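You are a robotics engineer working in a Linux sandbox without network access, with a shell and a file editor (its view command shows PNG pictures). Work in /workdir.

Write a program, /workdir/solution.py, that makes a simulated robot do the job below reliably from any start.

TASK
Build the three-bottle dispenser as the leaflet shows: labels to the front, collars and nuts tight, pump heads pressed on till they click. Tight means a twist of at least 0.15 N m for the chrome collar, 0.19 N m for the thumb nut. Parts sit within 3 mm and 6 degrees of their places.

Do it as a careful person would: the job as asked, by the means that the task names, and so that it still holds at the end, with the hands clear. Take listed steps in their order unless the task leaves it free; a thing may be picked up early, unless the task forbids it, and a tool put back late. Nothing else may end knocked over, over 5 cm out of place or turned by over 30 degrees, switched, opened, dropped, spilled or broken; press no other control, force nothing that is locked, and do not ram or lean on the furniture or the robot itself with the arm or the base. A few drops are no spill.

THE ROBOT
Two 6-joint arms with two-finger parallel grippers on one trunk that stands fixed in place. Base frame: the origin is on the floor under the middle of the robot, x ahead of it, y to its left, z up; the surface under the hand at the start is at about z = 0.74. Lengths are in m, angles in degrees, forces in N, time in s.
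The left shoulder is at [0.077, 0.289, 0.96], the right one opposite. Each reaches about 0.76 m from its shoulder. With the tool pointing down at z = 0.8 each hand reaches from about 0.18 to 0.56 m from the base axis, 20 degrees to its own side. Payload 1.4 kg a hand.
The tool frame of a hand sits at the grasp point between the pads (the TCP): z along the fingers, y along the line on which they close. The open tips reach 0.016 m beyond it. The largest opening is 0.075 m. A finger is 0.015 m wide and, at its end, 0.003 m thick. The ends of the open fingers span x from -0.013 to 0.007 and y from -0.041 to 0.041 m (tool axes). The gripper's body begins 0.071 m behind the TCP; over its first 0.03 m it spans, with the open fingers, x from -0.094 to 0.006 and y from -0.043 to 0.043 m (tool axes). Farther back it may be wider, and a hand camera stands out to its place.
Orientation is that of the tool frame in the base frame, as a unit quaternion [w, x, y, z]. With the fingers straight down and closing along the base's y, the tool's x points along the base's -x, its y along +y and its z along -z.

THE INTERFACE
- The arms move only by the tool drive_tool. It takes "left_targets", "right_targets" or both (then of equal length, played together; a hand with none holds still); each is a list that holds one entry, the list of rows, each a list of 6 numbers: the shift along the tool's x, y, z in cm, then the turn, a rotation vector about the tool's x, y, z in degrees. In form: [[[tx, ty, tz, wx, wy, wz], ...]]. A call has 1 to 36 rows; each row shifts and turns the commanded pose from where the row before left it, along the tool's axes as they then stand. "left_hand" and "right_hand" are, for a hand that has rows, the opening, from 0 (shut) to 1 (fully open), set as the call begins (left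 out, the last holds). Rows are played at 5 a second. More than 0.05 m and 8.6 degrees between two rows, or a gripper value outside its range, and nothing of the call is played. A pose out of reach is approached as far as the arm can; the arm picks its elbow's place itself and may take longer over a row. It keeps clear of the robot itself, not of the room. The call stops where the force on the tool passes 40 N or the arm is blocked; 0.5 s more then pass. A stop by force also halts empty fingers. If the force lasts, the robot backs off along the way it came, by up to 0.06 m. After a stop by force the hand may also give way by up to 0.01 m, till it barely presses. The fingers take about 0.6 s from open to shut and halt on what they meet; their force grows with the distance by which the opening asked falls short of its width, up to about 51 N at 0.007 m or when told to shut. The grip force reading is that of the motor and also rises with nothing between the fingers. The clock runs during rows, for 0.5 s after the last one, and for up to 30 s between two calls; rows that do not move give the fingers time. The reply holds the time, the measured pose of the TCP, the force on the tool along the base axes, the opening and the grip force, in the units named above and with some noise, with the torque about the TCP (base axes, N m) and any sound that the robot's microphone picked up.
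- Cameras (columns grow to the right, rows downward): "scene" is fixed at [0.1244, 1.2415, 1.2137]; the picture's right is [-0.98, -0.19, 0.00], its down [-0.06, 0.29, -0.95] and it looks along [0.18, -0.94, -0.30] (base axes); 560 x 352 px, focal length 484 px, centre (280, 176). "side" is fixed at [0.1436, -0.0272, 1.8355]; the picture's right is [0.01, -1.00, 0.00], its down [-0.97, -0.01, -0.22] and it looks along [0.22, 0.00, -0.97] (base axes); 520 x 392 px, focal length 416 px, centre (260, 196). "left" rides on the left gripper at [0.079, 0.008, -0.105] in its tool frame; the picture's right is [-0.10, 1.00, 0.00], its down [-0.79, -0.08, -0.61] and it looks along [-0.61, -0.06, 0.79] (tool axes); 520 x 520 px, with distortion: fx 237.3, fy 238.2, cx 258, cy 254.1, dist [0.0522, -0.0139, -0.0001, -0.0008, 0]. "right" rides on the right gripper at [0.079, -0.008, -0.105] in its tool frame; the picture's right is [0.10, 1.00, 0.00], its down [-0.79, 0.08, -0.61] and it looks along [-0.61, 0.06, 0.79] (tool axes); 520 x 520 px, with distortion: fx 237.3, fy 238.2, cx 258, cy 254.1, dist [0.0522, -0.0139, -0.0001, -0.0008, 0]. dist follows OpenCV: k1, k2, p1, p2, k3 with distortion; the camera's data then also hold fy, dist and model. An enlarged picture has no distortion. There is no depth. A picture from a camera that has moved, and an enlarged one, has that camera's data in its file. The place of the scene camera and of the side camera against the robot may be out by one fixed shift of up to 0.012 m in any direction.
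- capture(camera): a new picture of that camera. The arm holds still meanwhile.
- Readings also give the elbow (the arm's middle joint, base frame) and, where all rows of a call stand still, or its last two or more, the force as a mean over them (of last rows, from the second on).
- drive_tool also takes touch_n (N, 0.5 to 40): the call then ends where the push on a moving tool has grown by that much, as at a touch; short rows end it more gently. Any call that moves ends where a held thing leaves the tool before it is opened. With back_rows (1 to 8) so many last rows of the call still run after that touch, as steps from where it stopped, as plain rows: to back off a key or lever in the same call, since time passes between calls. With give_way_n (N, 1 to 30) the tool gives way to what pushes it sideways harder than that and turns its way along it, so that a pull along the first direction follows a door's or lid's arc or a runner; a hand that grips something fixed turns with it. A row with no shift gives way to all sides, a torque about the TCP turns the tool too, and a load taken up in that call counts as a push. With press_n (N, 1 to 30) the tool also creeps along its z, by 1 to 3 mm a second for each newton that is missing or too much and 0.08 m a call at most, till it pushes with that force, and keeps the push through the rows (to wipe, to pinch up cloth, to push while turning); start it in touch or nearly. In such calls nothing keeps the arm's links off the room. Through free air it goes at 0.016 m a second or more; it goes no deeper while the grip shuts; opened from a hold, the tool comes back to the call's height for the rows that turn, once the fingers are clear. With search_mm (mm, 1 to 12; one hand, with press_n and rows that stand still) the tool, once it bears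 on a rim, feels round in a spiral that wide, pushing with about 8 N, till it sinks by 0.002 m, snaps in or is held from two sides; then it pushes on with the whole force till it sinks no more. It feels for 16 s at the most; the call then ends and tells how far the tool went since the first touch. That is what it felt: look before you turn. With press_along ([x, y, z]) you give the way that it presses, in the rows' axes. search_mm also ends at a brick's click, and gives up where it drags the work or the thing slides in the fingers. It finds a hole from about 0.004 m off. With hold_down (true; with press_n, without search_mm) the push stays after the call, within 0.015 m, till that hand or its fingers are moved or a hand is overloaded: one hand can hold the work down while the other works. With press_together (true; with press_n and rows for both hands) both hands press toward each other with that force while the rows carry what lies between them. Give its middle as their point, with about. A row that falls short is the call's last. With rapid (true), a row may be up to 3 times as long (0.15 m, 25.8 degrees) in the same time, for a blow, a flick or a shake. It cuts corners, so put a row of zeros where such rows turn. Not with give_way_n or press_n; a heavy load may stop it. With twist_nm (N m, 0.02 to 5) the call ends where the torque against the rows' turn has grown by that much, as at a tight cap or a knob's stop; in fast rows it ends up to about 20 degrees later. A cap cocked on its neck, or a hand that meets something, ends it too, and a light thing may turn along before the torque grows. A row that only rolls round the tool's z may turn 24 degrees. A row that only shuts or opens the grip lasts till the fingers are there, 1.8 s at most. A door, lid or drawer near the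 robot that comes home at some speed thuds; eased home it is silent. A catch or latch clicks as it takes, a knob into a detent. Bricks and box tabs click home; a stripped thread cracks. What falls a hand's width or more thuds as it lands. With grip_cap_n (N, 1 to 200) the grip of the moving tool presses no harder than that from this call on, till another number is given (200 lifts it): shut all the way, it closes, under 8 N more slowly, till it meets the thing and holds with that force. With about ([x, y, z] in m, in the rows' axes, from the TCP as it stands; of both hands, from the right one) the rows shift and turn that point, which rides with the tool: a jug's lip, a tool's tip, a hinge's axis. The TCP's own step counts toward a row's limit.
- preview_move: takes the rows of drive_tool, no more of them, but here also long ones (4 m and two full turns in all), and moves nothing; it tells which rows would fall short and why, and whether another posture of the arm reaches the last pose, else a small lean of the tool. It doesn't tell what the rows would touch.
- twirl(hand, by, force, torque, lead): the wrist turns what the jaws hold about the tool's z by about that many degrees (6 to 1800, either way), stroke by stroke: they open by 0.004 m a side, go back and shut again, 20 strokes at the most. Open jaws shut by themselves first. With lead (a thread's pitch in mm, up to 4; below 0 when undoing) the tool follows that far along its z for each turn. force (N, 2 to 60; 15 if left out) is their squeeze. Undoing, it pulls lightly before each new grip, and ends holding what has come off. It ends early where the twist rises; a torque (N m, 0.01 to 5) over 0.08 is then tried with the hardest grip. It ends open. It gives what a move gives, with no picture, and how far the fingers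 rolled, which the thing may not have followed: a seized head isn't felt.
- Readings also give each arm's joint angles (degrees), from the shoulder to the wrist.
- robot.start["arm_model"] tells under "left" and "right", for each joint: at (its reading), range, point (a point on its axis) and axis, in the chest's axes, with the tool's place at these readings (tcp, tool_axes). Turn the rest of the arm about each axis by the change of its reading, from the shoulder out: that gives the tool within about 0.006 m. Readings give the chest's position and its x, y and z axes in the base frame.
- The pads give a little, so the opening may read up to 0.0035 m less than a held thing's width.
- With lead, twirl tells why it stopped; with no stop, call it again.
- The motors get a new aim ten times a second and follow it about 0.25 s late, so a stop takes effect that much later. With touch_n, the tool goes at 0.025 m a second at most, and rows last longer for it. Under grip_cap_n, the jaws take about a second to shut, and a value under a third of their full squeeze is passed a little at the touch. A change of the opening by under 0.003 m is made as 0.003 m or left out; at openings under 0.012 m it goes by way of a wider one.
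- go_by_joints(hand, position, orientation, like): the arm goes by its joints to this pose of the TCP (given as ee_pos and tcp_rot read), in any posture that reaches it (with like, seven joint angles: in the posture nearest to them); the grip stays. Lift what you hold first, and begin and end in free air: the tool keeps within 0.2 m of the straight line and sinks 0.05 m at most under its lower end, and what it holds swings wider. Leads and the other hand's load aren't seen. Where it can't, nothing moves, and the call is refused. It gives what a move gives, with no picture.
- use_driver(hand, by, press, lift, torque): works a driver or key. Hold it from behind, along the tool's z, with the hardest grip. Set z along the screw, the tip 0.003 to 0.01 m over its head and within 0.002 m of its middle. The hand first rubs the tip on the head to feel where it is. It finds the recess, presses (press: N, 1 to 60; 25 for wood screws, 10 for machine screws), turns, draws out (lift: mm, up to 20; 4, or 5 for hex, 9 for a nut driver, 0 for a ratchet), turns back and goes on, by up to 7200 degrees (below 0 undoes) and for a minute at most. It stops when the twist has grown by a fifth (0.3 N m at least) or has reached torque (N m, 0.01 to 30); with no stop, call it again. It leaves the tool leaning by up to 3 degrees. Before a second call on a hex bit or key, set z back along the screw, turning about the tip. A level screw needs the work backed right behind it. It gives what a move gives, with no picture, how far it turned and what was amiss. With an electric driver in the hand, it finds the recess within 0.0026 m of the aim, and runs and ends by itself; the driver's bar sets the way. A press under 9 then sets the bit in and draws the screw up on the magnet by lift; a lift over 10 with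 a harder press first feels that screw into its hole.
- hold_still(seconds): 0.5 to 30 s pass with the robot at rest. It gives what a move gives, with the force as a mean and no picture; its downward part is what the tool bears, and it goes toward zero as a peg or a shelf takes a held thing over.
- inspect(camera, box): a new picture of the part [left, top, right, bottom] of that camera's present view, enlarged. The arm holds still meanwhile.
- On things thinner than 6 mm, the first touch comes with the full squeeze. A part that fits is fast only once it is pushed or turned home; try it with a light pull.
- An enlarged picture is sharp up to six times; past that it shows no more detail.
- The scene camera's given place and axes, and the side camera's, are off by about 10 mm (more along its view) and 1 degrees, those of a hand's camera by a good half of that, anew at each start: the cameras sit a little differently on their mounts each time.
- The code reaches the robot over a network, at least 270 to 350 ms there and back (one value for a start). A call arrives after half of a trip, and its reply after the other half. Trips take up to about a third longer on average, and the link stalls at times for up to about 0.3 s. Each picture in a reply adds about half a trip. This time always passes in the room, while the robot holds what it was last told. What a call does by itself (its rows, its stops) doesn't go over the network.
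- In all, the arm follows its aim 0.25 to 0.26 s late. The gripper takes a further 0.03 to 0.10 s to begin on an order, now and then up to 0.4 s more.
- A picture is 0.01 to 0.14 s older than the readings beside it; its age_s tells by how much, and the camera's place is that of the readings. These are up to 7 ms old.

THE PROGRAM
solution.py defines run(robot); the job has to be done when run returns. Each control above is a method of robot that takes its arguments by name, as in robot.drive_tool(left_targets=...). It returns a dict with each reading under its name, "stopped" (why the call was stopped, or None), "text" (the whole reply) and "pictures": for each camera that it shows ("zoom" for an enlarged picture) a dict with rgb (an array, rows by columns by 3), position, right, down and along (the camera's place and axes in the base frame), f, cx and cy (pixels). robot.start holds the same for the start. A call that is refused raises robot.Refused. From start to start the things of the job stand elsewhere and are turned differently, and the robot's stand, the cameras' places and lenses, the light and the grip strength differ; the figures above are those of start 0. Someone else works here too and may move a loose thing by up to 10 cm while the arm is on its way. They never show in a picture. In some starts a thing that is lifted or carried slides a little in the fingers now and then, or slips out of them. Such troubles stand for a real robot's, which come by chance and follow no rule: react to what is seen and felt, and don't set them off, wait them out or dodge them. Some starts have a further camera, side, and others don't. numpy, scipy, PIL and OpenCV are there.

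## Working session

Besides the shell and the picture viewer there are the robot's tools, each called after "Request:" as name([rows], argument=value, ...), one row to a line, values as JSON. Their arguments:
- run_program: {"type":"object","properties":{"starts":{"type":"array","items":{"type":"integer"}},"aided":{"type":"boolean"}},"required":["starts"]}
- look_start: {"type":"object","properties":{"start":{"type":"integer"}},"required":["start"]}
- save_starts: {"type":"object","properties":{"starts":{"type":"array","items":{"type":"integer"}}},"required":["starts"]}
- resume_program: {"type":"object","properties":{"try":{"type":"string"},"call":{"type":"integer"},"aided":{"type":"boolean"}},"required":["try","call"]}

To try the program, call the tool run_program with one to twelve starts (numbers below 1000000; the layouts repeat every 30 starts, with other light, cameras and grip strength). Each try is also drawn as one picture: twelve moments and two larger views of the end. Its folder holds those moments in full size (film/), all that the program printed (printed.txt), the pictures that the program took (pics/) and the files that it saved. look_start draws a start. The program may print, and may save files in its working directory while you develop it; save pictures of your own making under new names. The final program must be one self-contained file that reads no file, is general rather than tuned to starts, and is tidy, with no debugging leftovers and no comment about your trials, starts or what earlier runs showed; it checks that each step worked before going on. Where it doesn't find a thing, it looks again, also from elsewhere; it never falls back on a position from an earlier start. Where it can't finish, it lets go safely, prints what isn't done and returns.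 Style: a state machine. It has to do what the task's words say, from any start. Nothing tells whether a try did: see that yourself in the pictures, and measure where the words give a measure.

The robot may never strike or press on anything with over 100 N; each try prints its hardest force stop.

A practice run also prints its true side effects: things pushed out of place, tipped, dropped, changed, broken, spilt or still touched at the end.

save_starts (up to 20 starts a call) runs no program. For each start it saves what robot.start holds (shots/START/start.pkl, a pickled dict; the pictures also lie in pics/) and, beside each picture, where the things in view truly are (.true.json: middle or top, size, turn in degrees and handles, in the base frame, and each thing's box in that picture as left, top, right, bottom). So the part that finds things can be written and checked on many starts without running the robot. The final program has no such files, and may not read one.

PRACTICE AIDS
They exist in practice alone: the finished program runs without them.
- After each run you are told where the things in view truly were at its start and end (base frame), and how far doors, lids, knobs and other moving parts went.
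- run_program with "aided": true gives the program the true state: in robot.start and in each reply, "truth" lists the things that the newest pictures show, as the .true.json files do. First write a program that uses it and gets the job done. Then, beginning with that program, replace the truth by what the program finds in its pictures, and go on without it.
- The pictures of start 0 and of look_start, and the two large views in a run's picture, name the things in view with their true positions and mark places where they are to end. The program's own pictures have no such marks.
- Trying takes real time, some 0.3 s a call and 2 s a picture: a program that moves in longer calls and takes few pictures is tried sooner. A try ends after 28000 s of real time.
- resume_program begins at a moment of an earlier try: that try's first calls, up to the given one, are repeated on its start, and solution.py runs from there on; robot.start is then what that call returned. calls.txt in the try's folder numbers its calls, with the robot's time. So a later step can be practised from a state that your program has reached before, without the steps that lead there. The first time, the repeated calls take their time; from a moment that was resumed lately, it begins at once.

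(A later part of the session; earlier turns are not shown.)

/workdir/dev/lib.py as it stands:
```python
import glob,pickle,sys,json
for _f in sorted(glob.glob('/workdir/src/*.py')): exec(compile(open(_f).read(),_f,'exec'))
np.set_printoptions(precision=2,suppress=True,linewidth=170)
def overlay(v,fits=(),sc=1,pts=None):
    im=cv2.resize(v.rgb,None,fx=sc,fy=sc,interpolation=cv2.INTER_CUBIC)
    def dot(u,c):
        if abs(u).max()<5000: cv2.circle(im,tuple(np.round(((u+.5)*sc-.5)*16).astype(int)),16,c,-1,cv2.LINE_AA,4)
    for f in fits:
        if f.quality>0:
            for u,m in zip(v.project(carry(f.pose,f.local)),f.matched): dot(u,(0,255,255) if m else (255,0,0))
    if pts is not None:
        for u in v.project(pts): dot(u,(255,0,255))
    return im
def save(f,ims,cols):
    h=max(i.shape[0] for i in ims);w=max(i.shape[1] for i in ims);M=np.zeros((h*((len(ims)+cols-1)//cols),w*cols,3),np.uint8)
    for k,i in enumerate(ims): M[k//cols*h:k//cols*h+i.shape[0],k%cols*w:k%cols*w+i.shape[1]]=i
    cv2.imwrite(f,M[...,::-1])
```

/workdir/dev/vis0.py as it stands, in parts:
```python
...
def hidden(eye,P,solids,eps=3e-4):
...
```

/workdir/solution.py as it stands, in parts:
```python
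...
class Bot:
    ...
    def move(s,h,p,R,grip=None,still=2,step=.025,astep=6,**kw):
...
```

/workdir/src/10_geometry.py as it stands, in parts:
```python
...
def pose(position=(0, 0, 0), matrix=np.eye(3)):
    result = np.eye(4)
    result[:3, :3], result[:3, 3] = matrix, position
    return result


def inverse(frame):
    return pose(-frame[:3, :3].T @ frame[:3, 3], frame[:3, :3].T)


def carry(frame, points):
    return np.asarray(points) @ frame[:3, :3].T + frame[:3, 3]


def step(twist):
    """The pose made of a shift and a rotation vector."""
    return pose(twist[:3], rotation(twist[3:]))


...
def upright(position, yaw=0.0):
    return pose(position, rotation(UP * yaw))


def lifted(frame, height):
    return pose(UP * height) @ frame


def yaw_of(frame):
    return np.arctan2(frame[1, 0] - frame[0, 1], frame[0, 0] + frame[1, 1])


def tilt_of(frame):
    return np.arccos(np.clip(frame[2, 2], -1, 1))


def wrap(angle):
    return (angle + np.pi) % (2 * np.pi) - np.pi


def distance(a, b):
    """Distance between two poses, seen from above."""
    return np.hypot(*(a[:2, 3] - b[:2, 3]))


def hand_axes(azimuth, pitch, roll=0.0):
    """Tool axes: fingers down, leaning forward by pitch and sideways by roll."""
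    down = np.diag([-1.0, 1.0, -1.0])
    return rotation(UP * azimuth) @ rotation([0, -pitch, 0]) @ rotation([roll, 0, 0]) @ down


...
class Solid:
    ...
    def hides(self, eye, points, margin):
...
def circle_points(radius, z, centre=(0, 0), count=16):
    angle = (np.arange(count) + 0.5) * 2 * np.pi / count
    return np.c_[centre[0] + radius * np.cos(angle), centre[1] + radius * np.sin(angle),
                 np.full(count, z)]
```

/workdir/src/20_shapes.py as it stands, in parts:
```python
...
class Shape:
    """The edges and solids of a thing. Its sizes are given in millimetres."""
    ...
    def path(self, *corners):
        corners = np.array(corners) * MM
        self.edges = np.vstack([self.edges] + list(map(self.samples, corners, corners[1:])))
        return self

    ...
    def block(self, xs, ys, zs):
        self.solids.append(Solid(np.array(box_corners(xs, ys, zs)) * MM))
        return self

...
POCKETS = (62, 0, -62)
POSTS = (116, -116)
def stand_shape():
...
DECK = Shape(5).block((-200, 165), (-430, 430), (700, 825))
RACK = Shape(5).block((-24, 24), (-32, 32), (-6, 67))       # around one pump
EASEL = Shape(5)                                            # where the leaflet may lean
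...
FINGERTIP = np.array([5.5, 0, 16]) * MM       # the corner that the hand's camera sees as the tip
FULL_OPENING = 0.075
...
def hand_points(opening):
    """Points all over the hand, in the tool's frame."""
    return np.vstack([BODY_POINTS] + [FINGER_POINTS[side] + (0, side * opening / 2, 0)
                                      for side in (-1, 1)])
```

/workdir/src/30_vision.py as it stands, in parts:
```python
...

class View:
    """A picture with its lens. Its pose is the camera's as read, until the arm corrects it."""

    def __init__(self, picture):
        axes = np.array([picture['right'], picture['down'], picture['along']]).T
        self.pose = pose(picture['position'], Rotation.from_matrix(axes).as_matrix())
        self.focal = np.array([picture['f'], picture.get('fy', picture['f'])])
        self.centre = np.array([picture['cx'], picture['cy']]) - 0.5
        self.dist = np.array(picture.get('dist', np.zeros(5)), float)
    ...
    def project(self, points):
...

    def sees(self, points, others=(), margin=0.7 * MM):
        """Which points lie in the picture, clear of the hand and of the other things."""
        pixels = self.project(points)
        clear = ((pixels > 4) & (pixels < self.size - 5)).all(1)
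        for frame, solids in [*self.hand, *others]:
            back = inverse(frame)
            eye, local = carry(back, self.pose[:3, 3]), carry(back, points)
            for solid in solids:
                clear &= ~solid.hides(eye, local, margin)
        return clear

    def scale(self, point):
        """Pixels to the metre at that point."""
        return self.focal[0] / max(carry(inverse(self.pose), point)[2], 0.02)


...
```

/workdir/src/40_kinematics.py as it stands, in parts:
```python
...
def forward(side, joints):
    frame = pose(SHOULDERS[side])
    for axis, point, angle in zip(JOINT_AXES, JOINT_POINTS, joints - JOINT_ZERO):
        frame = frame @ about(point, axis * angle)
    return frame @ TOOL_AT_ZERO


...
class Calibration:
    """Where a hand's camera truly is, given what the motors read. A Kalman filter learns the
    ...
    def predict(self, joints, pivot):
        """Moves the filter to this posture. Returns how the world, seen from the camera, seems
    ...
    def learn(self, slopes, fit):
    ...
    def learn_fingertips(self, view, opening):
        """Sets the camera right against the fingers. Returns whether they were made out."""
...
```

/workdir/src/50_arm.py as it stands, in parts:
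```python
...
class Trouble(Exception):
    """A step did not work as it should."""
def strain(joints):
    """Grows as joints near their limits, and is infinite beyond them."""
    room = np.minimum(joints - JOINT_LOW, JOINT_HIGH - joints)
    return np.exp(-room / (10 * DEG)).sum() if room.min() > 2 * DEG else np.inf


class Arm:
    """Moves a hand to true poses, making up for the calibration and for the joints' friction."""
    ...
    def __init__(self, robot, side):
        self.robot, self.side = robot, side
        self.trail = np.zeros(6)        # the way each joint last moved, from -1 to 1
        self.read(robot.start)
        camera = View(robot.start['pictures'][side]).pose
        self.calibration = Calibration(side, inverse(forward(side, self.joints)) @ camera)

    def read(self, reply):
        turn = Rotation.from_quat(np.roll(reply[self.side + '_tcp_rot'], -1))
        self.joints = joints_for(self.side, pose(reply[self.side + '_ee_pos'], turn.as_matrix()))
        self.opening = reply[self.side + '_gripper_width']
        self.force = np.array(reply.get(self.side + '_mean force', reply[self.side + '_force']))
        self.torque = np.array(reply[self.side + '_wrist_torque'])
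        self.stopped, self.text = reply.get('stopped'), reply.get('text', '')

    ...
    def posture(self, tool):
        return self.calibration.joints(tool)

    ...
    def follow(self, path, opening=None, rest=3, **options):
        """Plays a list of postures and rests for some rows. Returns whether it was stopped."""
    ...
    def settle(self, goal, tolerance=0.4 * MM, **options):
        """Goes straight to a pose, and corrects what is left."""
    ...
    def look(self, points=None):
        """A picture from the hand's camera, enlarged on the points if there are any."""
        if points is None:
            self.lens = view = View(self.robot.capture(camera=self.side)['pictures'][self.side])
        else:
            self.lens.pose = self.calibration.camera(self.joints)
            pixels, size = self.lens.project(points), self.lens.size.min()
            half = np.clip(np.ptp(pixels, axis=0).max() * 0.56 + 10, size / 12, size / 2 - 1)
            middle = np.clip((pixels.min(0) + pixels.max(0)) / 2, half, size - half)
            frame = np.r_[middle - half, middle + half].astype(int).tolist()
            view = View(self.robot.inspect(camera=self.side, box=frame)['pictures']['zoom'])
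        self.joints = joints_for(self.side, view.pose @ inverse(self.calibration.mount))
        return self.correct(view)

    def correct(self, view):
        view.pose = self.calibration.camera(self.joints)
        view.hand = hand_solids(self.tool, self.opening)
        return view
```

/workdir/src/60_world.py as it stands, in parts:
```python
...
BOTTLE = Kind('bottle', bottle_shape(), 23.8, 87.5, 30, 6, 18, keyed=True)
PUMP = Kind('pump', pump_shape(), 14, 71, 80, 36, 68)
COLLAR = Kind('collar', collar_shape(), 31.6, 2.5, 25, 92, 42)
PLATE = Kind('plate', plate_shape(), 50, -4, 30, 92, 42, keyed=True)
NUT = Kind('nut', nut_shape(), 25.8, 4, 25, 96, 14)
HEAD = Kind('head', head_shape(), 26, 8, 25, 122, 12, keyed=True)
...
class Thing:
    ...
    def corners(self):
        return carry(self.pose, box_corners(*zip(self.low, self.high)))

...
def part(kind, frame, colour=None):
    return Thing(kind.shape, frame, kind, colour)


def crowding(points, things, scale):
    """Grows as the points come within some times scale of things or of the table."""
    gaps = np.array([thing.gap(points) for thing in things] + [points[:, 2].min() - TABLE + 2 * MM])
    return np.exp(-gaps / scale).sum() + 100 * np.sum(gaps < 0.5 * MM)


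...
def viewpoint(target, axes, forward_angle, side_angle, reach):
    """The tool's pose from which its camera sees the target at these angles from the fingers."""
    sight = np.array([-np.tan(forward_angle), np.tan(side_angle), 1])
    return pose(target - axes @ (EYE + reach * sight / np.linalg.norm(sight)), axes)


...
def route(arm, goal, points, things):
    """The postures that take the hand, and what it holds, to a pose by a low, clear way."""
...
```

```bash
cd /workdir && python3 - <<'E'
s=open('src/50_arm.py').read()
s=s.replace("""        camera = View(robot.start['pictures'][side]).pose
        self.calibration = Calibration(side, inverse(forward(side, self.joints)) @ camera)
""","""        self.lens = View(robot.start['pictures'][side])
        self.calibration = Calibration(side, inverse(forward(side, self.joints)) @ self.lens.pose)
""").replace("self.lens = view = View(","view = View(")
open('src/50_arm.py','w').write(s)
E
cat > src/70_plan.py <<'E'
# ------------------------------------------------------------------------------ planning

AZIMUTHS = wrap(np.arange(24) * 15 * DEG)


def leans(kind):
    """The pitches and rolls that the hand may have on a part."""
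    if kind is PLATE:
        return [(pitch * DEG, roll * DEG) for pitch in (-20, -10, 0, 10, 20, 30)
                for roll in (-15, -10, -5, 0, 5, 10, 15)]
    return [(pitch * DEG, 0.0) for pitch in (0, 8, 16, 23, 30, 36, 42)]


def sides(kind):
    """Which of the azimuths, counted from a part's own x, it can be gripped from."""
    across = np.abs(np.sin(AZIMUTHS))
    return across > 0.99 if kind is PLATE else across < (0.51 if kind is HEAD else 2)


def effort(arm, kind, frame, rise, things, azimuths):
    """For each lean and azimuth, how awkward it is to hold a part here and rise from here."""
    points = hand_points(kind.width + SPARE)
    marks = carry(frame, np.vstack([circle_points(0.012, z, count=4) for z in (0, kind.floor + 0.01)]))
    near = [thing for thing in things if thing.shape is DECK or thing.shape is EASEL
            or distance(thing.pose, frame) < 0.35]
    table = np.full((len(leans(kind)), len(AZIMUTHS)), np.inf)
    for row, (pitch, roll) in enumerate(leans(kind)):
        for column in np.flatnonzero(azimuths):
            tool = grasp(kind, frame, yaw_of(frame) + AZIMUTHS[column], pitch, roll)
            cost = strain(arm.posture(tool)) + strain(arm.posture(lifted(tool, rise)))
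            if cost < np.inf:
                eye = carry(tool, EYE)
                table[row, column] = (
                    cost + (pitch / (45 * DEG)) ** 2 + (roll / (12 * DEG)) ** 2
                    + 2 * crowding(carry(tool, points), near, 4 * MM)
                    + 2 * crowding(carry(lifted(tool, rise / 2), points), near, 4 * MM)
                    + hidden(eye, marks, [(thing.pose, thing.shape.solids) for thing in near]).mean())
    return table


class Plan:
    """One hand takes a part, by this grasp, to this pose: its seat or a stop on the table."""

    def __init__(self, arm, thing, table, goal, seated):
        row, self.column = np.unravel_index(table.argmin(), table.shape)
        self.arm, self.thing, self.goal, self.seated = arm, thing, goal, seated
        self.cost, self.row = table.min(), row

    def grasp(self):
        frame = self.thing.pose
        return grasp(self.thing.kind, frame, yaw_of(frame) + AZIMUTHS[self.column],
                     *leans(self.thing.kind)[self.row])


def free_spot(stand, arms, things):
    """A bare place on the table near the stand, handy for these arms."""
    ring = np.vstack([circle_points(radius, 0.012, count=12) for radius in (0.02, 0.05)])
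    spots = [stand.pose @ pose((x, y, 0)) for x in np.arange(-0.15, 0.06, 0.025)
             for y in np.arange(-0.3, 0.31, 0.025)]

    def cost(spot):
        reach = np.array([distance(spot, pose(SHOULDERS[arm.side])) for arm in arms])
        return (np.mean(((reach - 0.35) / 0.12) ** 2) + np.exp((0.24 - spot[0, 3]) / 0.03)
                + 3 * crowding(carry(spot, ring), things, 10 * MM))

    return min(spots, key=cost)


def plan_transfer(arms, choice, seat, stand, things):
    """The easiest way to bring one of these like parts to the seat, or nearer to it."""
    kind = choice[0].kind
    everywhere = np.ones(len(AZIMUTHS), bool)
    placing, best_side, plans = {}, {}, []
    for arm in arms:
        table = effort(arm, kind, seat, kind.drop + HOVER, things, sides(kind))
        if kind in (COLLAR, NUT):
            table = (table + np.roll(table, 2, 1) + np.roll(table, -2, 1)) / 2
        best_side[arm] = table.argmin(1)
        placing[arm] = table if kind.keyed else table.min(1, keepdims=True) * everywhere
    picking = {(arm, thing): effort(arm, kind, thing.pose, max(kind.draw, HOVER),
                                    [other for other in things if other is not thing], sides(kind))
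               for arm in arms for thing in choice}
    for (arm, thing), table in picking.items():
        plan = Plan(arm, thing, table + placing[arm], seat, True)
        if not kind.keyed:
            turn = AZIMUTHS[best_side[arm][plan.row]] - AZIMUTHS[plan.column]
            plan.goal = seat @ upright((0, 0, 0), turn)
        plans.append(plan)
    (first, thing), table = min(picking.items(), key=lambda item: item[1].min())
    second = min(arms, key=lambda arm: placing[arm].min())
    least = table.min() + placing[second].min() + STOPOVER
    if kind not in (PUMP, PLATE) and least < min(plan.cost for plan in plans):
        spot = free_spot(stand, (first, second), things)
        others = [other for other in things if other is not thing]
        there = {arm: effort(arm, kind, spot, HOVER, others, everywhere) for arm in {first, second}}
        for shift, turn in enumerate(AZIMUTHS):
            plan = Plan(first, thing, table + np.roll(there[first], -shift, 1),
                        spot @ upright((0, 0, 0), turn), False)
            plan.cost += STOPOVER + (np.roll(there[second], -shift, 1) + placing[second]).min()
            plans.append(plan)
    best = min(plans, key=lambda plan: plan.cost)
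    if best.cost >= 100:
        raise Trouble('no way to take the %s to its place' % kind.name)
    return best


E
python3 - <<'E'
s=open('/workdir/src/60_world.py').read()
s=s.replace("PAD = ","""SPARE = 0.014                           # the fingers open by this much more than a part's width
HOVER = 0.025                           # a hand stops this far above for a look
STOPOVER = 1.0                          # the cost of putting a part down on the way
PAD = """)
open('/workdir/src/60_world.py','w').write(s)
s=open('/workdir/src/30_vision.py').read()
a=s.index("        for frame, solids in [*self.hand"); b=s.index("    def scale")
s=s[:a].replace("clear = ((pixels","inside = ((pixels")+"        return inside & ~hidden(self.pose[:3, 3], points, [*self.hand, *others])\n\n"+s[b:]
s=s.replace("def sees(self, points, others=(), margin=0.7 * MM)","def sees(self, points, others=())")
s=s.replace("class View:",'''def hidden(eye, points, bodies):
    """Which points the bodies, each a pose and a list of solids, hide from the eye."""
    covered = np.zeros(len(points), bool)
    for frame, solids in bodies:
        back = inverse(frame)
        for solid in solids:
            covered |= solid.hides(carry(back, eye), carry(back, points), 0.7 * MM)
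    return covered


class View:''')
open('/workdir/src/30_vision.py','w').write(s)
E
cat > dev/truth.py <<'E'
KINDS={'bottle':BOTTLE,'white pump':PUMP,'collar':COLLAR,'plate':PLATE,'nut':NUT,'head':HEAD}
def kind_of(n): return next((k for w,k in KINDS.items() if n.endswith(w)),None)
def colour_of(n): return 'green' if 'shampoo' in n else 'orange' if 'body' in n else 'blue' if 'soap' in n else None
def true_pose(t):
    T=upright((*t['centre'][:2],t['foot_top_z'][0]),(t['yaw']+90)*DEG)@pose((.0095*('head' in t['name']),0,0))
    if 'plate' in t['name'] and abs(yaw_of(T))>2: T=T@upright((0,0,0),np.pi)
    return T
def layout(n):
    import glob,json
    out=[]
    for f in sorted(glob.glob(f'/workdir/shots/{n%30}/pics/*.true.json')):
        for t in json.load(open(f))['things']:
            if not any(o['name']==t['name'] and o['centre']==t['centre'] for o in out): out.append(t)
    return out
E
cat > dev/t6.py <<'E'
from lib import *
exec(open('truth.py').read())
import time,types
for n in range(20):
    TH=layout(n)
    S=[t for t in TH if 'stand' in t['name']]
    if not S: continue
    st=pickle.load(open(f'../shots/{n}/start.pkl','rb'));arms=[Arm(types.SimpleNamespace(start=st),h) for h in SHOULDERS]
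    stand=Thing(stand_shape(),true_pose(S[0]));parts=[part(kind_of(t['name']),true_pose(t),colour_of(t['name'])) for t in TH if kind_of(t['name'])]
    fixed=[stand,Thing(DECK,np.eye(4)),Thing(EASEL,stand.pose)]+[Thing(RACK,p.pose) for p in parts if p.kind is PUMP];done=set();out=[];t0=time.time()
    for kind,ys in ((BOTTLE,POCKETS),(PUMP,POCKETS),(COLLAR,POCKETS),(PLATE,(0,)),(NUT,POSTS),(HEAD,POCKETS)):
        for y,c in zip(ys,('green','orange','blue')):
            seat=stand.pose@pose((0,y*MM,kind.seat));s=''
            for hop in range(3):
                ch=[p for p in parts if p.kind is kind and p not in done and p.colour in(None,c)]
                if not ch:break
                try:pl=plan_transfer(arms,ch,seat,stand,fixed+parts)
                except Trouble as e: s+='FAIL';break
                s+='%s%d%s(%.1f)'%(pl.arm.side[0],leans(kind)[pl.row][0]/DEG,'r%d'%(leans(kind)[pl.row][1]/DEG) if kind is PLATE else '',pl.cost);pl.thing.pose=pl.goal
                if pl.seated: done.add(pl.thing);break
            out.append(kind.name[0].upper()+':'+s)
    print(n,stand.pose[:2,3],len(parts),'%.0fs'%(time.time()-t0),' '.join(out),flush=True)
E
cd dev; timeout 550 python3 t6.py
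```

```text
0 [0.37 0.05] 15 21s B:l8(0.7) B:l8(0.7) B:l8(0.9) P:r23(3.7) P:r23(3.4) P:r16(3.5) C:l23(3.5) C:r16(3.2) C:r16(3.1) P:l0r0(2.0) N:l16(2.1) N:r0(2.4) H:l8(0.7) H:r16(1.0) H:r8(0.8)
1 [0.52 0.05] 15 16s B:l16(1.0) B:l23(1.3) B:l29(1.5) P:r42(5.3) P:r36(4.8) P:r36(5.3) C:r8(5.9)l23(3.4) C:r36(4.7) C:r29(4.4) P:l10r14(6.9) N:l23(2.5) N:r23(2.5) H:l23(2.1) H:r36(1.8) H:r29(1.4)
3 [0.42 0.  ] 15 19s B:l8(0.8) B:l16(0.9) B:r16(1.0) P:r29(3.8) P:r23(3.7) P:r23(4.2) C:r23(3.4) C:r16(3.2) C:r8(3.4) P:l10r0(2.3) N:l16(2.1) N:r8(2.1) H:r23(1.1) H:r16(0.9) H:r8(0.8)
4 [0.42 0.1 ] 15 18s B:l8(0.7) B:l8(0.7) B:l8(0.9) P:r36(4.4) P:r29(4.0) P:r23(4.1) C:l16(3.6) C:r29(3.9) C:r16(3.9) P:l0r0(2.3) N:l8(2.0) N:r16(2.4) H:l16(0.9) H:l23(1.1) H:r23(1.1)
5 [0.42 0.05] 15 21s B:l8(0.8) B:l8(0.8) B:l16(1.0) P:r29(3.9) P:r23(3.9) P:r23(4.1) C:r29(3.9) C:r23(3.5) C:r36(4.4) P:l10r0(2.2) N:l16(2.1) N:r16(2.1) H:r29(1.6) H:r29(1.5) H:r0(2.1)
6 [0.37 0.  ] 15 21s B:l0(0.8) B:l8(0.9) B:l16(1.3) P:r23(3.5) P:r16(3.3) P:r8(3.6) C:r16(3.2) C:r16(3.2) C:r8(3.2) P:l10r0(1.9) N:l29(3.1) N:r0(3.3) H:r16(1.5) H:r0(1.7) H:r36(2.4)
7 [0.47 0.  ] 15 17s B:l16(0.9) B:l0(2.3)l16(1.1) B:l23(1.5) P:r29(4.3) P:r29(4.1) P:r29(4.7) C:r29(3.9) C:r23(3.5) C:r23(3.8) P:l20r5(3.1) N:l23(2.6) N:r16(2.3) H:l16(0.9) H:r23(1.0) H:r16(0.8)
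8 [0.47 0.05] 15 16s B:l8(0.9) B:l16(1.3) B:l23(1.2) P:r36(4.4) P:r29(4.2) P:r29(4.7) C:r36(4.7) C:r29(3.9) C:r36(4.9) P:l10r5(3.0) N:l16(2.2) N:r16(2.2) H:l29(1.6) H:r29(1.4) H:r23(1.0)
9 [0.37 0.1 ] 15 22s B:l0(1.0) B:l0(0.8) B:l8(0.8) P:r29(4.0) P:r23(3.6) P:r16(3.6) C:l23(3.3) C:r23(3.5) C:r8(4.1) P:l0r0(2.1) N:l16(2.3) N:l8(2.9) H:l8(1.3) H:l29(1.6) H:r8(1.3)
10 [0.47 0.  ] 15 16s B:l16(0.9) B:l16(1.1) B:l23(1.4) P:r29(4.3) P:r29(4.1) P:r29(4.7) C:r29(3.9) C:r23(3.5) C:r29(4.0) P:l20r5(3.1) N:l16(2.2) N:r16(2.2) H:r29(1.4) H:r23(1.1) H:r16(0.9)
11 [0.47 0.05] 15 15s B:l16(0.9) B:l16(0.9) B:l23(1.6) P:r36(4.4) P:r29(4.2) P:r29(4.7) C:r36(4.7) C:r36(5.2) C:r42(5.1) P:l10r5(3.0) N:l23(2.4) N:r16(2.2) H:l29(1.3) H:r29(1.4) H:r23(1.5)
12 [0.42 0.05] 15 18s B:l8(0.7) B:l8(0.8) B:l16(1.0) P:r29(3.9) P:r23(3.9) P:r23(4.1) C:l23(3.8) C:r23(3.5) C:r29(3.8) P:l10r0(2.2) N:l16(2.2) N:r16(2.3) H:r29(1.6) H:r23(1.1) H:r16(0.8)
13 [0.42 0.1 ] 15 20s B:l8(0.7) B:l8(0.8) B:l8(0.9) P:r36(4.4) P:r29(4.0) P:r23(4.1) C:l36(4.5) C:r36(4.6) C:l42(6.9) P:l0r0(2.3) N:l8(2.0) N:r16(2.3) H:l8(0.9) H:l23(1.0) H:r23(1.1)
14 [0.42 0.1 ] 15 21s B:l8(0.7) B:l8(0.8) B:l8(0.9) P:r36(4.4) P:r29(4.0) P:r23(4.1) C:l23(3.4) C:r29(4.0) C:l42(5.5) P:l0r0(2.3) N:l8(1.9) N:l16(2.2) H:l16(0.8) H:r29(1.5) H:r16(1.3)
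16 [0.42 0.  ] 15 18s B:l0(1.0) B:l16(0.9) B:l23(1.2) P:r29(3.8) P:r23(3.7) P:r23(4.2) C:r23(3.5) C:r23(3.4) C:FAIL P:l10r0(2.3) N:l16(2.2) N:r0(2.2) H:r23(1.1) H:r16(0.9) H:r23(1.4)
17 [0.42 0.05] 15 19s B:l8(0.8) B:l8(0.8) B:l16(0.9) P:r29(3.9) P:r23(3.9) P:r23(4.1) C:r29(4.0) C:r23(3.7) C:r29(4.1) P:l10r0(2.2) N:l23(2.5) N:r16(2.2) H:l23(1.0) H:r23(1.1) H:r23(1.3)
18 [0.42 0.05] 15 19s B:l8(0.8) B:l8(0.9) B:l16(0.9) P:r29(3.9) P:r23(3.9) P:r23(4.1) C:r29(3.9) C:r29(3.9) C:r29(3.9) P:l10r0(2.2) N:l8(2.1) N:r16(2.2) H:l23(1.3) H:r23(1.1) H:r16(0.9)
```

```bash
cd /workdir && cat > src/80_job.py <<'E'
# ------------------------------------------------------------------------- state machine

class Job:
    """One part that is to go to one place along the stand."""

    def __init__(self, kind, along, colour=None):
        self.kind, self.along, self.colour = kind, along * MM, colour
        self.thing, self.done, self.attempts = None, False, 0


def lookouts(arm, target, things, count):
    """Poses from which to see the target, with the arm's postures as unlike as can be."""
    random, options = np.random.default_rng(0), []
    heading = np.arctan2(*(target - SHOULDERS[arm.side])[1::-1])
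    for _ in range(300):
        azimuth, pitch, roll, ahead, aside = random.uniform(
            (-80, 0, -15, 0, -15), (80, 40, 15, 18, 15)) * DEG
        tool = viewpoint(target, hand_axes(heading + azimuth, pitch, roll), ahead, aside,
                         random.uniform(0.26, 0.34))
        joints = arm.posture(tool)
        if strain(joints) < 0.7 and crowding(carry(tool, hand_points(FULL_OPENING)), things, 10 * MM) < 0.2:
            options.append((tool, joints))
    postures = np.array([joints for _, joints in options])
    apart, chosen = -np.linalg.norm(postures - postures.mean(0), axis=1), []
    for _ in range(count):
        chosen.append(options[apart.argmax()])
        apart = np.min([np.linalg.norm(postures - joints, axis=1) for _, joints in chosen], 0)
    return [chosen[0][0]] + [tool for tool, _ in sorted(chosen[1:], key=lambda pair: pair[1][5])]


class Builder:
    def __init__(self, robot):
        self.arms = [Arm(robot, side) for side in SHOULDERS]
        self.arm = self.stand = self.job = self.plan = self.held = None
        self.parts, self.jobs = [], []
        self.furniture = [Thing(DECK, np.eye(4)), Thing(UNSEEN, np.eye(4))]
        self.state = 'find_stand'

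    def advance(self):
        self.state = getattr(self, self.state)()

    # Helpers

    def things(self, *left_out):
        return [thing for thing in self.furniture + self.parts if thing not in left_out]

    def bodies(self, *left_out):
        return [(thing.pose, thing.shape.solids) for thing in self.things(*left_out)
                if thing.shape not in (UNSEEN, EASEL, RACK)]

    def use(self, arm):
        """Makes this the working arm, and takes the other out of its way."""
        for other in self.arms:
            outward = np.sign(SHOULDERS[other.side][1])
            rest = pose((0.3, 0.46 * outward, 0.99), hand_axes(0.5 * outward, 0))
            if other is not arm and distance(other.tool, rest) > 0.02:
                self.arm = other
                self.travel(rest, FULL_OPENING)
        self.arm = arm

    def travel(self, goal, opening=None):
        points, load = hand_points(max(self.arm.opening, opening or 0)), None
        if self.held is not None:
            load = self.plan.thing
            points = np.vstack([points, carry(self.held, load.kind.points)])
        if self.arm.follow(route(self.arm, goal, points, self.things(load)), opening):
            raise Trouble('the %s hand was stopped on its way' % self.arm.side)

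    def sight_stand(self):
        """Sets the working arm's calibration right by a look at the stand."""
        arm, view = self.arm, self.arm.look()
        self.follow_load()
        slopes = arm.calibration.predict(arm.joints, self.stand.pose[:3, 3])
        spread = np.linalg.cholesky(slopes @ arm.calibration.covariance @ slopes.T)
        fit = Fit(arm.correct(view), self.stand.shape, self.stand.pose, spread, self.bodies(self.stand))
        if fit.quality > 0.6 and fit.count > 60:
            arm.calibration.learn(slopes, fit)
            self.follow_load()
            return True
        return False

    def follow_load(self):
        if self.held is not None:
            self.plan.thing.pose = self.arm.tool @ self.held

    def measure(self, view, thing, shift, rise=1.0, turn=0.0, tilt=0.0):
        """Fits a thing anew; it may be off by so many millimetres and degrees."""
        spread = np.array([shift * MM, shift * MM, rise * MM, tilt * DEG, tilt * DEG, turn * DEG])
        fit = Fit(view, thing.shape, thing.pose, spread, self.bodies(thing))
        if fit.quality > 0.6:
            thing.pose = fit.pose
        return fit.quality > 0.6

    def measure_load(self, view):
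        """Finds how the part sits in the fingers."""
        thing, tool = self.plan.thing, self.arm.tool
        self.follow_load()
        spread = np.kron(np.eye(2), tool[:3, :3]) * np.r_[
            np.array([1.5, 0.5, 1.5]) * MM, np.array([0.7, 2, 1.5]) * DEG]
        fit = Fit(view, thing.shape, thing.pose, spread, self.bodies(thing), carry(tool, PAD))
        if fit.quality > 0.6:
            self.held, thing.pose = inverse(tool) @ fit.pose, fit.pose
        return fit.quality > 0.6

    def base(self):
        """The part that the present job's part goes onto, if there is one."""
        kind = {PUMP: BOTTLE, COLLAR: PUMP, HEAD: PUMP}.get(self.job.kind)
        return next((job.thing for job in self.jobs
                     if job.kind is kind and job.along == self.job.along), None)

    def seat(self):
        kind, base = self.job.kind, self.base()
        seat = self.stand.pose @ pose((0, self.job.along, kind.seat))
        if base:
            seat[:3, 3] = carry(base.pose, UP * (kind.seat - base.kind.seat))
        return seat

    # States

    def calibrate(self):
        for arm in self.arms:
            self.use(arm)
            tips = 0
            for tool in lookouts(arm, carry(self.stand.pose, UP * 0.03), self.things(), 7):
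                self.travel(tool, FULL_OPENING)
                self.sight_stand()
                if tips < 2:
                    view = arm.look(carry(arm.tool, FINGERTIP + [(0, -0.05, 0), (0, 0.05, 0)]))
                    tips += arm.calibration.learn_fingertips(view, arm.opening)
        return 'survey'

    def choose(self):
        self.job = next((job for job in self.jobs if not job.done), None)
        if self.job is None:
            return None
        used = [job.thing for job in self.jobs if job.done]
        choice = [thing for thing in self.parts if thing.kind is self.job.kind
                  and thing.colour == self.job.colour and thing not in used]
        self.plan = plan_transfer(self.arms, choice, self.seat(), self.stand, self.things())
        return 'approach'

    def approach(self):
        thing = self.plan.thing
        self.use(self.plan.arm)
        self.travel(lifted(self.plan.grasp(), HOVER + 0.015), thing.kind.width + SPARE)
        view = self.arm.look(thing.corners())
        if not self.measure(view, thing, 3, 1.5, 4 * thing.kind.keyed):
            raise Trouble('the %s is not where it was' % thing.kind.name)
        return 'grip'

    def grip(self):
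        thing, arm = self.plan.thing, self.arm
        arm.move(lifted(self.plan.grasp(), HOVER), rest=0)
        arm.settle(self.plan.grasp(), 1 * MM)
        self.measure(arm.look(thing.corners()), thing, 1.5, 1, 2 * thing.kind.keyed)
        arm.settle(self.plan.grasp())
        arm.grip(0)
        self.held = inverse(arm.tool) @ thing.pose
        self.held = pose((0, -carry(self.held, UP * thing.kind.floor)[1], 0)) @ self.held
        self.measure_load(arm.look(thing.corners()))
        arm.move(lifted(arm.tool, thing.kind.draw), stride=0.008)
        self.follow_load()
        self.measure_load(arm.look(thing.corners()))
        return 'carry'

    def aim(self, height):
        """The tool's pose that holds the part at this height over its goal."""
        if self.plan.seated:
            self.plan.goal[:3, 3] = self.seat()[:3, 3]
        return lifted(self.plan.goal, height) @ inverse(self.held)

    def carry(self):
        kind = self.job.kind
        self.travel(self.aim(kind.drop * self.plan.seated + 0.014))
        return 'align'

    def align(self):
        arm, thing, base = self.arm, self.plan.thing, self.base()
        self.sight_stand()
        for height in (0.004, 0.002):
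            view = arm.look(np.vstack([thing.corners(), self.plan.goal[:3, 3] + UP * thing.kind.drop]))
            self.measure_load(view)
            if base and self.plan.seated:
                self.measure(view, base, 1, 0.7, base.kind.keyed)
            arm.settle(self.aim(thing.kind.drop * self.plan.seated + height), 0.3 * MM)
        return 'insert'

    def insert(self):
        self.arm.move(self.aim(-0.004), stride=0.003, touch_n=6)
        self.follow_load()
        self.measure_load(self.arm.look(self.plan.thing.corners()))
        return 'release'

    def release(self):
        arm, thing = self.arm, self.plan.thing
        arm.grip(thing.kind.width + 0.01)
        self.held = None
        arm.move(lifted(arm.tool, 0.04), stride=0.01)
        return 'verify'

    def verify(self):
        thing = self.plan.thing
        self.sight_stand()
        self.measure(self.arm.look(thing.corners()), thing, 1.5, 2, 2 * thing.kind.keyed, 0.5)
        if self.plan.seated:
            self.job.thing, self.job.done = thing, True
        return 'choose'


def run(robot):
    builder = Builder(robot)
    while builder.state:
        builder.advance()
E
python3 - <<'E'
s=open('/workdir/src/20_shapes.py').read()
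s=s.replace("RACK = ","UNSEEN = Shape(5).block((165, 900), (-900, 900), (700, 860))    # the table, until it is surveyed\nRACK = ")
open('/workdir/src/20_shapes.py','w').write(s)
E
cat > dev/hook.py <<'E'

# ============================== DEV HOOK ==============================
import pickle,io,os,sys,time,traceback,json
np.set_printoptions(precision=1,suppress=True,linewidth=200)
exec(open('/workdir/dev/truth.py').read())
U6=np.r_[[MM]*3,[DEG]*3]
class Dev: n=0;pic=0;t=0;truth=[];builder=None;last=None;logf=None;tag=''
def log(*a):
    if Dev.logf is None: Dev.logf=open('dev.log','w')
    print(*a,file=Dev.logf,flush=True)
class Spy:
    def __init__(s,robot): s.r=robot;s.start=robot.start;s.Refused=robot.Refused;s.note(robot.start)
    def note(s,r):
        Dev.t=r.get('time',Dev.t)
        if 'truth' in r: Dev.truth=r['truth']
    def __getattr__(s,name):
        def call(**kw):
            r=getattr(s.r,name)(**kw);Dev.n+=1;s.note(r)
            if 'left_ee_pos' in r:
                Dev.last=r
                h=kw.get('hand') or ('left' if 'left_targets' in kw else 'right')
                rows=np.array(kw.get(h+'_targets',[[[0]*6]])[0])
                extra={k:(round(v,3) if isinstance(v,float) else v) for k,v in kw.items() if 'targets' not in k}
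                known=[k.split('_',1)[-1] for k in r]+list(r)
                odd=[l for l in r['text'].split('\n') if l.split(':')[0] not in r and l.strip()]
                new={k:v for k,v in r.items() if k not in('stopped','time','text','pictures','truth','chest position','chest axes') and not k.startswith(('left','right'))}
                log(' #%d %.0fs %s %s n%d'%(Dev.n,Dev.t,name[:5],h[0],len(rows)),rows[:,:3].sum(0)*10,extra or '','F',np.array(r.get(h+'_mean force',r[h+'_force'])),'T',r[h+'_wrist_torque'],'w%.1f f%.0f'%(r[h+'_gripper_width']*1e3,r[h+'_finger_force']),r['stopped'] or '',new or '',' / '.join(o for o in odd if o.strip()!=str(r['stopped']))[:300])
            return r
        return call
def shape_name(sh):
    for k in KINDS.values():
        if k.shape is sh: return k.name
    return next((k for k,v in globals().items() if v is sh),'stand')
def overlay(v,fits=(),sc=1):
    im=cv2.resize(v.rgb,None,fx=sc,fy=sc,interpolation=cv2.INTER_CUBIC)
    for f in fits:
        if f.quality>0:
            for u,m in zip(v.project(carry(f.pose,f.local)),f.matched):
                if abs(u).max()<5000: cv2.circle(im,tuple(np.round(((u+.5)*sc-.5)*16).astype(int)),14,(0,255,255) if m else (255,0,0),-1,cv2.LINE_AA,4)
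    return im
_view=View.__init__
def _v(s,p): _view(s,p);s.n=Dev.n;s.fits=[]
View.__init__=_v
_look=Arm.look
def _l(s,*a,**k):
    v=_look(s,*a,**k);os.makedirs('v',exist_ok=True);cv2.imwrite('v/%04d.png'%v.n,v.rgb[...,::-1]);dumpview(v);return v
Arm.look=_l
def dumpview(v):
    pickle.dump(dict(pose=v.pose,focal=v.focal,centre=v.centre,dist=v.dist,tool=v.hand[0][0] if v.hand else None,opening=np.linalg.norm(v.hand[1][0][:3,3]-v.hand[2][0][:3,3]) if v.hand else 0,truth=Dev.truth,state=Dev.tag,
        fits=[dict(shape=shape_name(f.shape),guess=f.guess,spread=f.spread,pivot=f.pivot,pose=f.pose,quality=f.quality,others=[(T,next((shape_name(t.shape) for t in Dev.builder.things() if t.shape.solids is s),None)) for T,s in f.others]) for f in v.fits]),open('v/%04d.pkl'%v.n,'wb'))
def versus_truth(name,T):
    c=[(np.linalg.norm(true_pose(t)[:3,3]-T[:3,3]),i) for i,t in enumerate(Dev.truth) if (kind_of(t['name']) or Dev).__dict__.get('name')==name]
    if not c or min(c)[0]>.03: return ''
    t=Dev.truth[min(c)[1]];P=true_pose(t)
    return 'vs truth %s yaw %.0f (tilt %s)'%((T[:3,3]-P[:3,3])/MM,wrap(yaw_of(T)-yaw_of(P))/DEG if name in('bottle','head','plate') else 0,t['tilt'])
_fit=Fit.__init__
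def _f(s,view,*a,**k):
    _fit(s,view,*a,**k);view.fits.append(s);name=shape_name(s.shape);st=Dev.builder.stand
    log('  v%d %s q%.2f n%d sh%.2f d'%(view.n,name,s.quality,s.count,s.share),getattr(s,'twist',np.zeros(6))/U6,'at',carry(inverse(st.pose),s.pose[:3,3])/MM if st else '','tilt%.1f yaw%.1f'%(tilt_of(s.pose)/DEG,yaw_of(s.pose)/DEG),versus_truth(name,s.pose))
    os.makedirs('v',exist_ok=True);cv2.imwrite('v/%04d.jpg'%view.n,overlay(view,view.fits)[...,::-1]);dumpview(view)
Fit.__init__=_f
_tips=Calibration.learn_fingertips
def _t(s,v,o):
    ok=_tips(s,v,o);log('  tips',ok,carry(inverse(step(s.values[s.MOUNT]))@inverse(s.mount),FINGERTIP)/MM);return ok
Calibration.learn_fingertips=_t
class P(pickle.Pickler):
    def persistent_id(s,o):
        if isinstance(o,Spy): return 'robot'
        if isinstance(o,Shape): return 'shape:'+shape_name(o)
        if isinstance(o,View): return 'view:'+('left' if o is Dev.builder.arms[0].lens else 'right' if o is Dev.builder.arms[1].lens else '')
        if isinstance(o,Kind): return 'g:'+o.name.upper()
        if isinstance(o,type) and globals().get(o.__name__) is o and o.__module__==Builder.__module__: return 'g:'+o.__name__
def restore(f,robot,n):
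    st=pickle.load(open(os.path.dirname(f)+'/start.pkl','rb'))
    class Un(pickle.Unpickler):
        def persistent_load(s,i):
            if i=='robot':return robot
            k,v=i.split(':')
            if k=='view':return View(st[v]) if v else None
            if k=='shape':return stand_shape() if v=='stand' else globals()[v] if v.isupper() else globals()[v.upper()].shape
            return globals()[v]
    return Un(open(f,'rb')).load(),st
def truth_stand(s):
    t=[t for t in Dev.truth if 'stand' in t['name']][0];s.stand=Thing(stand_shape(),true_pose(t));s.furniture+=[s.stand,Thing(EASEL,s.stand.pose)];Dev.first=Dev.truth;return 'calibrate'
def truth_survey(s):
    s.parts=[part(kind_of(t['name']),true_pose(t),colour_of(t['name'])) for t in Dev.first if kind_of(t['name'])]
    s.furniture=[t for t in s.furniture if t.shape is not UNSEEN]+[Thing(RACK,p.pose) for p in s.parts if p.kind is PUMP]
    s.jobs=[Job(BOTTLE,y,c) for y,c in zip(POCKETS,('green','orange','blue'))]+[Job(k,y) for k,ys in((PUMP,POCKETS),(COLLAR,POCKETS),(PLATE,(0,)),(NUT,POSTS),(HEAD,POCKETS)) for y in ys]
    return 'choose'
if not hasattr(Builder,'find_stand'): Builder.find_stand,Builder.survey=truth_stand,truth_survey
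def run(robot):
    robot=Spy(robot);os.makedirs('s',exist_ok=True)
    if RESUME:
        b,st=restore('/workdir/runs/%s/s/%04d.pkl'%RESUME,robot,RESUME[1]);Dev.n=RESUME[1]
    else: b=Builder(robot);st={h:robot.start['pictures'][h] for h in SHOULDERS}
    pickle.dump(st,open('s/start.pkl','wb'));Dev.builder=b;t0=time.time()
    try:
        while b.state:
            with open('s/%04d.pkl'%Dev.n,'wb') as f:P(f).dump(b)
            j=b.job;Dev.tag=str(b.state)
            log('== %s @%d %.0fs real%.0f'%(b.state,Dev.n,Dev.t,time.time()-t0),*((j.kind.name,round(j.along*1e3)) if j else ()),*(('%s pitch/roll %s az%.0f'%(b.plan.arm.side,np.array(leans(j.kind)[b.plan.row])/DEG,AZIMUTHS[b.plan.column]/DEG),'seat' if b.plan.seated else 'STOPOVER','cost%.1f'%b.plan.cost) if b.state=='approach' else ()))
            if experiment(b): break
            b.advance()
    except Exception: log(traceback.format_exc());print(traceback.format_exc()[-600:])
    print('calls',Dev.n,'time',Dev.t,'real %.0f'%(time.time()-t0))
E
cat > dev/exp.py <<'E'
def experiment(b):
    return b.state=='carry' and b.job.kind is PUMP
E
cat > build.py <<'E'
import glob,sys
src='\n\n\n'.join(open(f).read().strip('\n') for f in sorted(glob.glob('/workdir/src/*.py')))+'\n'
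if sys.argv[1:2]!=['final']:
    r=(sys.argv[1],int(sys.argv[2])) if len(sys.argv)>2 else None
    src+='RESUME=%r\n'%(r,)+open('/workdir/dev/hook.py').read()+open('/workdir/dev/exp.py').read()
compile(src,'solution.py','exec');open('/workdir/solution.py','w').write(src);print(len(src.split('\n')),'lines')
E
python3 build.py; git add -A >/dev/null; git -c user.name=a -c user.email=a@b commit -qm "arm, planner, first job" 
```

```text
1269 linesbash: git: command not found
bash: git: command not found
```

Request:
run_program(starts=[0], aided=true)

```text
start 0: the program ran to its end; ended at 266 s after 150 calls; force stops 0; side effects: hk disp pump2 is still touched; picture: runs/006_start0/film.png
truly, at the start (base frame, m): square shampoo bottle middle [0.364, 0.335, 0.789], turned -71.0 degrees; white pump middle [0.5, -0.202, 0.795], turned -90.0 degrees; square body wash bottle middle [0.382, 0.474, 0.789], turned 12.0 degrees; white pump middle [0.5, -0.25, 0.795], turned -90.0 degrees; square hand soap bottle middle [0.227, 0.171, 0.789], turned -53.0 degrees; white pump middle [0.5, -0.298, 0.795], turned -90.0 degrees; locking plate middle [0.48, 0.35, 0.754], turned -90.0 degrees; chrome collar middle [0.453, -0.095, 0.747], turned 56.0 degrees; pump head middle [0.246, -0.066, 0.75], turned -116.0 degrees; chrome collar middle [0.36, -0.182, 0.747], turned -69.0 degrees; pump head middle [0.286, -0.233, 0.75], turned -78.0 degrees; chrome collar middle [0.398, -0.338, 0.747], turned -56.0 degrees; pump head middle [0.299, -0.34, 0.75], turned -63.0 degrees; thumb nut middle [0.268, -0.144, 0.747], turned -102.0 degrees; thumb nut middle [0.223, -0.327, 0.747], turned -134.0 degrees; dispenser stand middle [0.37, 0.05, 0.795], turned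 -90.0 degrees
truly, at the end (base frame, m): square shampoo bottle middle [0.369, 0.113, 0.795], turned -90.0 degrees; white pump middle [0.5, -0.202, 0.795], turned -90.0 degrees; square body wash bottle middle [0.369, 0.05, 0.795], turned -90.0 degrees; white pump middle [0.5, -0.25, 0.795], turned -90.0 degrees; square hand soap bottle middle [0.37, -0.013, 0.795], turned -90.0 degrees; white pump middle [0.5, -0.298, 0.874], turned -90.0 degrees; locking plate middle [0.48, 0.35, 0.754], turned -90.0 degrees; chrome collar middle [0.453, -0.095, 0.747], turned 56.0 degrees; pump head middle [0.246, -0.066, 0.75], turned -116.0 degrees; chrome collar middle [0.36, -0.182, 0.747], turned -69.0 degrees; pump head middle [0.286, -0.233, 0.75], turned -78.0 degrees; chrome collar middle [0.398, -0.338, 0.747], turned -56.0 degrees; pump head middle [0.299, -0.34, 0.75], turned -63.0 degrees; thumb nut middle [0.268, -0.144, 0.747], turned -102.0 degrees; thumb nut middle [0.223, -0.327, 0.747], turned -134.0 degrees; dispenser stand middle [0.37, 0.05, 0.795], turned -90.0 degrees
calls 150 time 264.9 real 250
```

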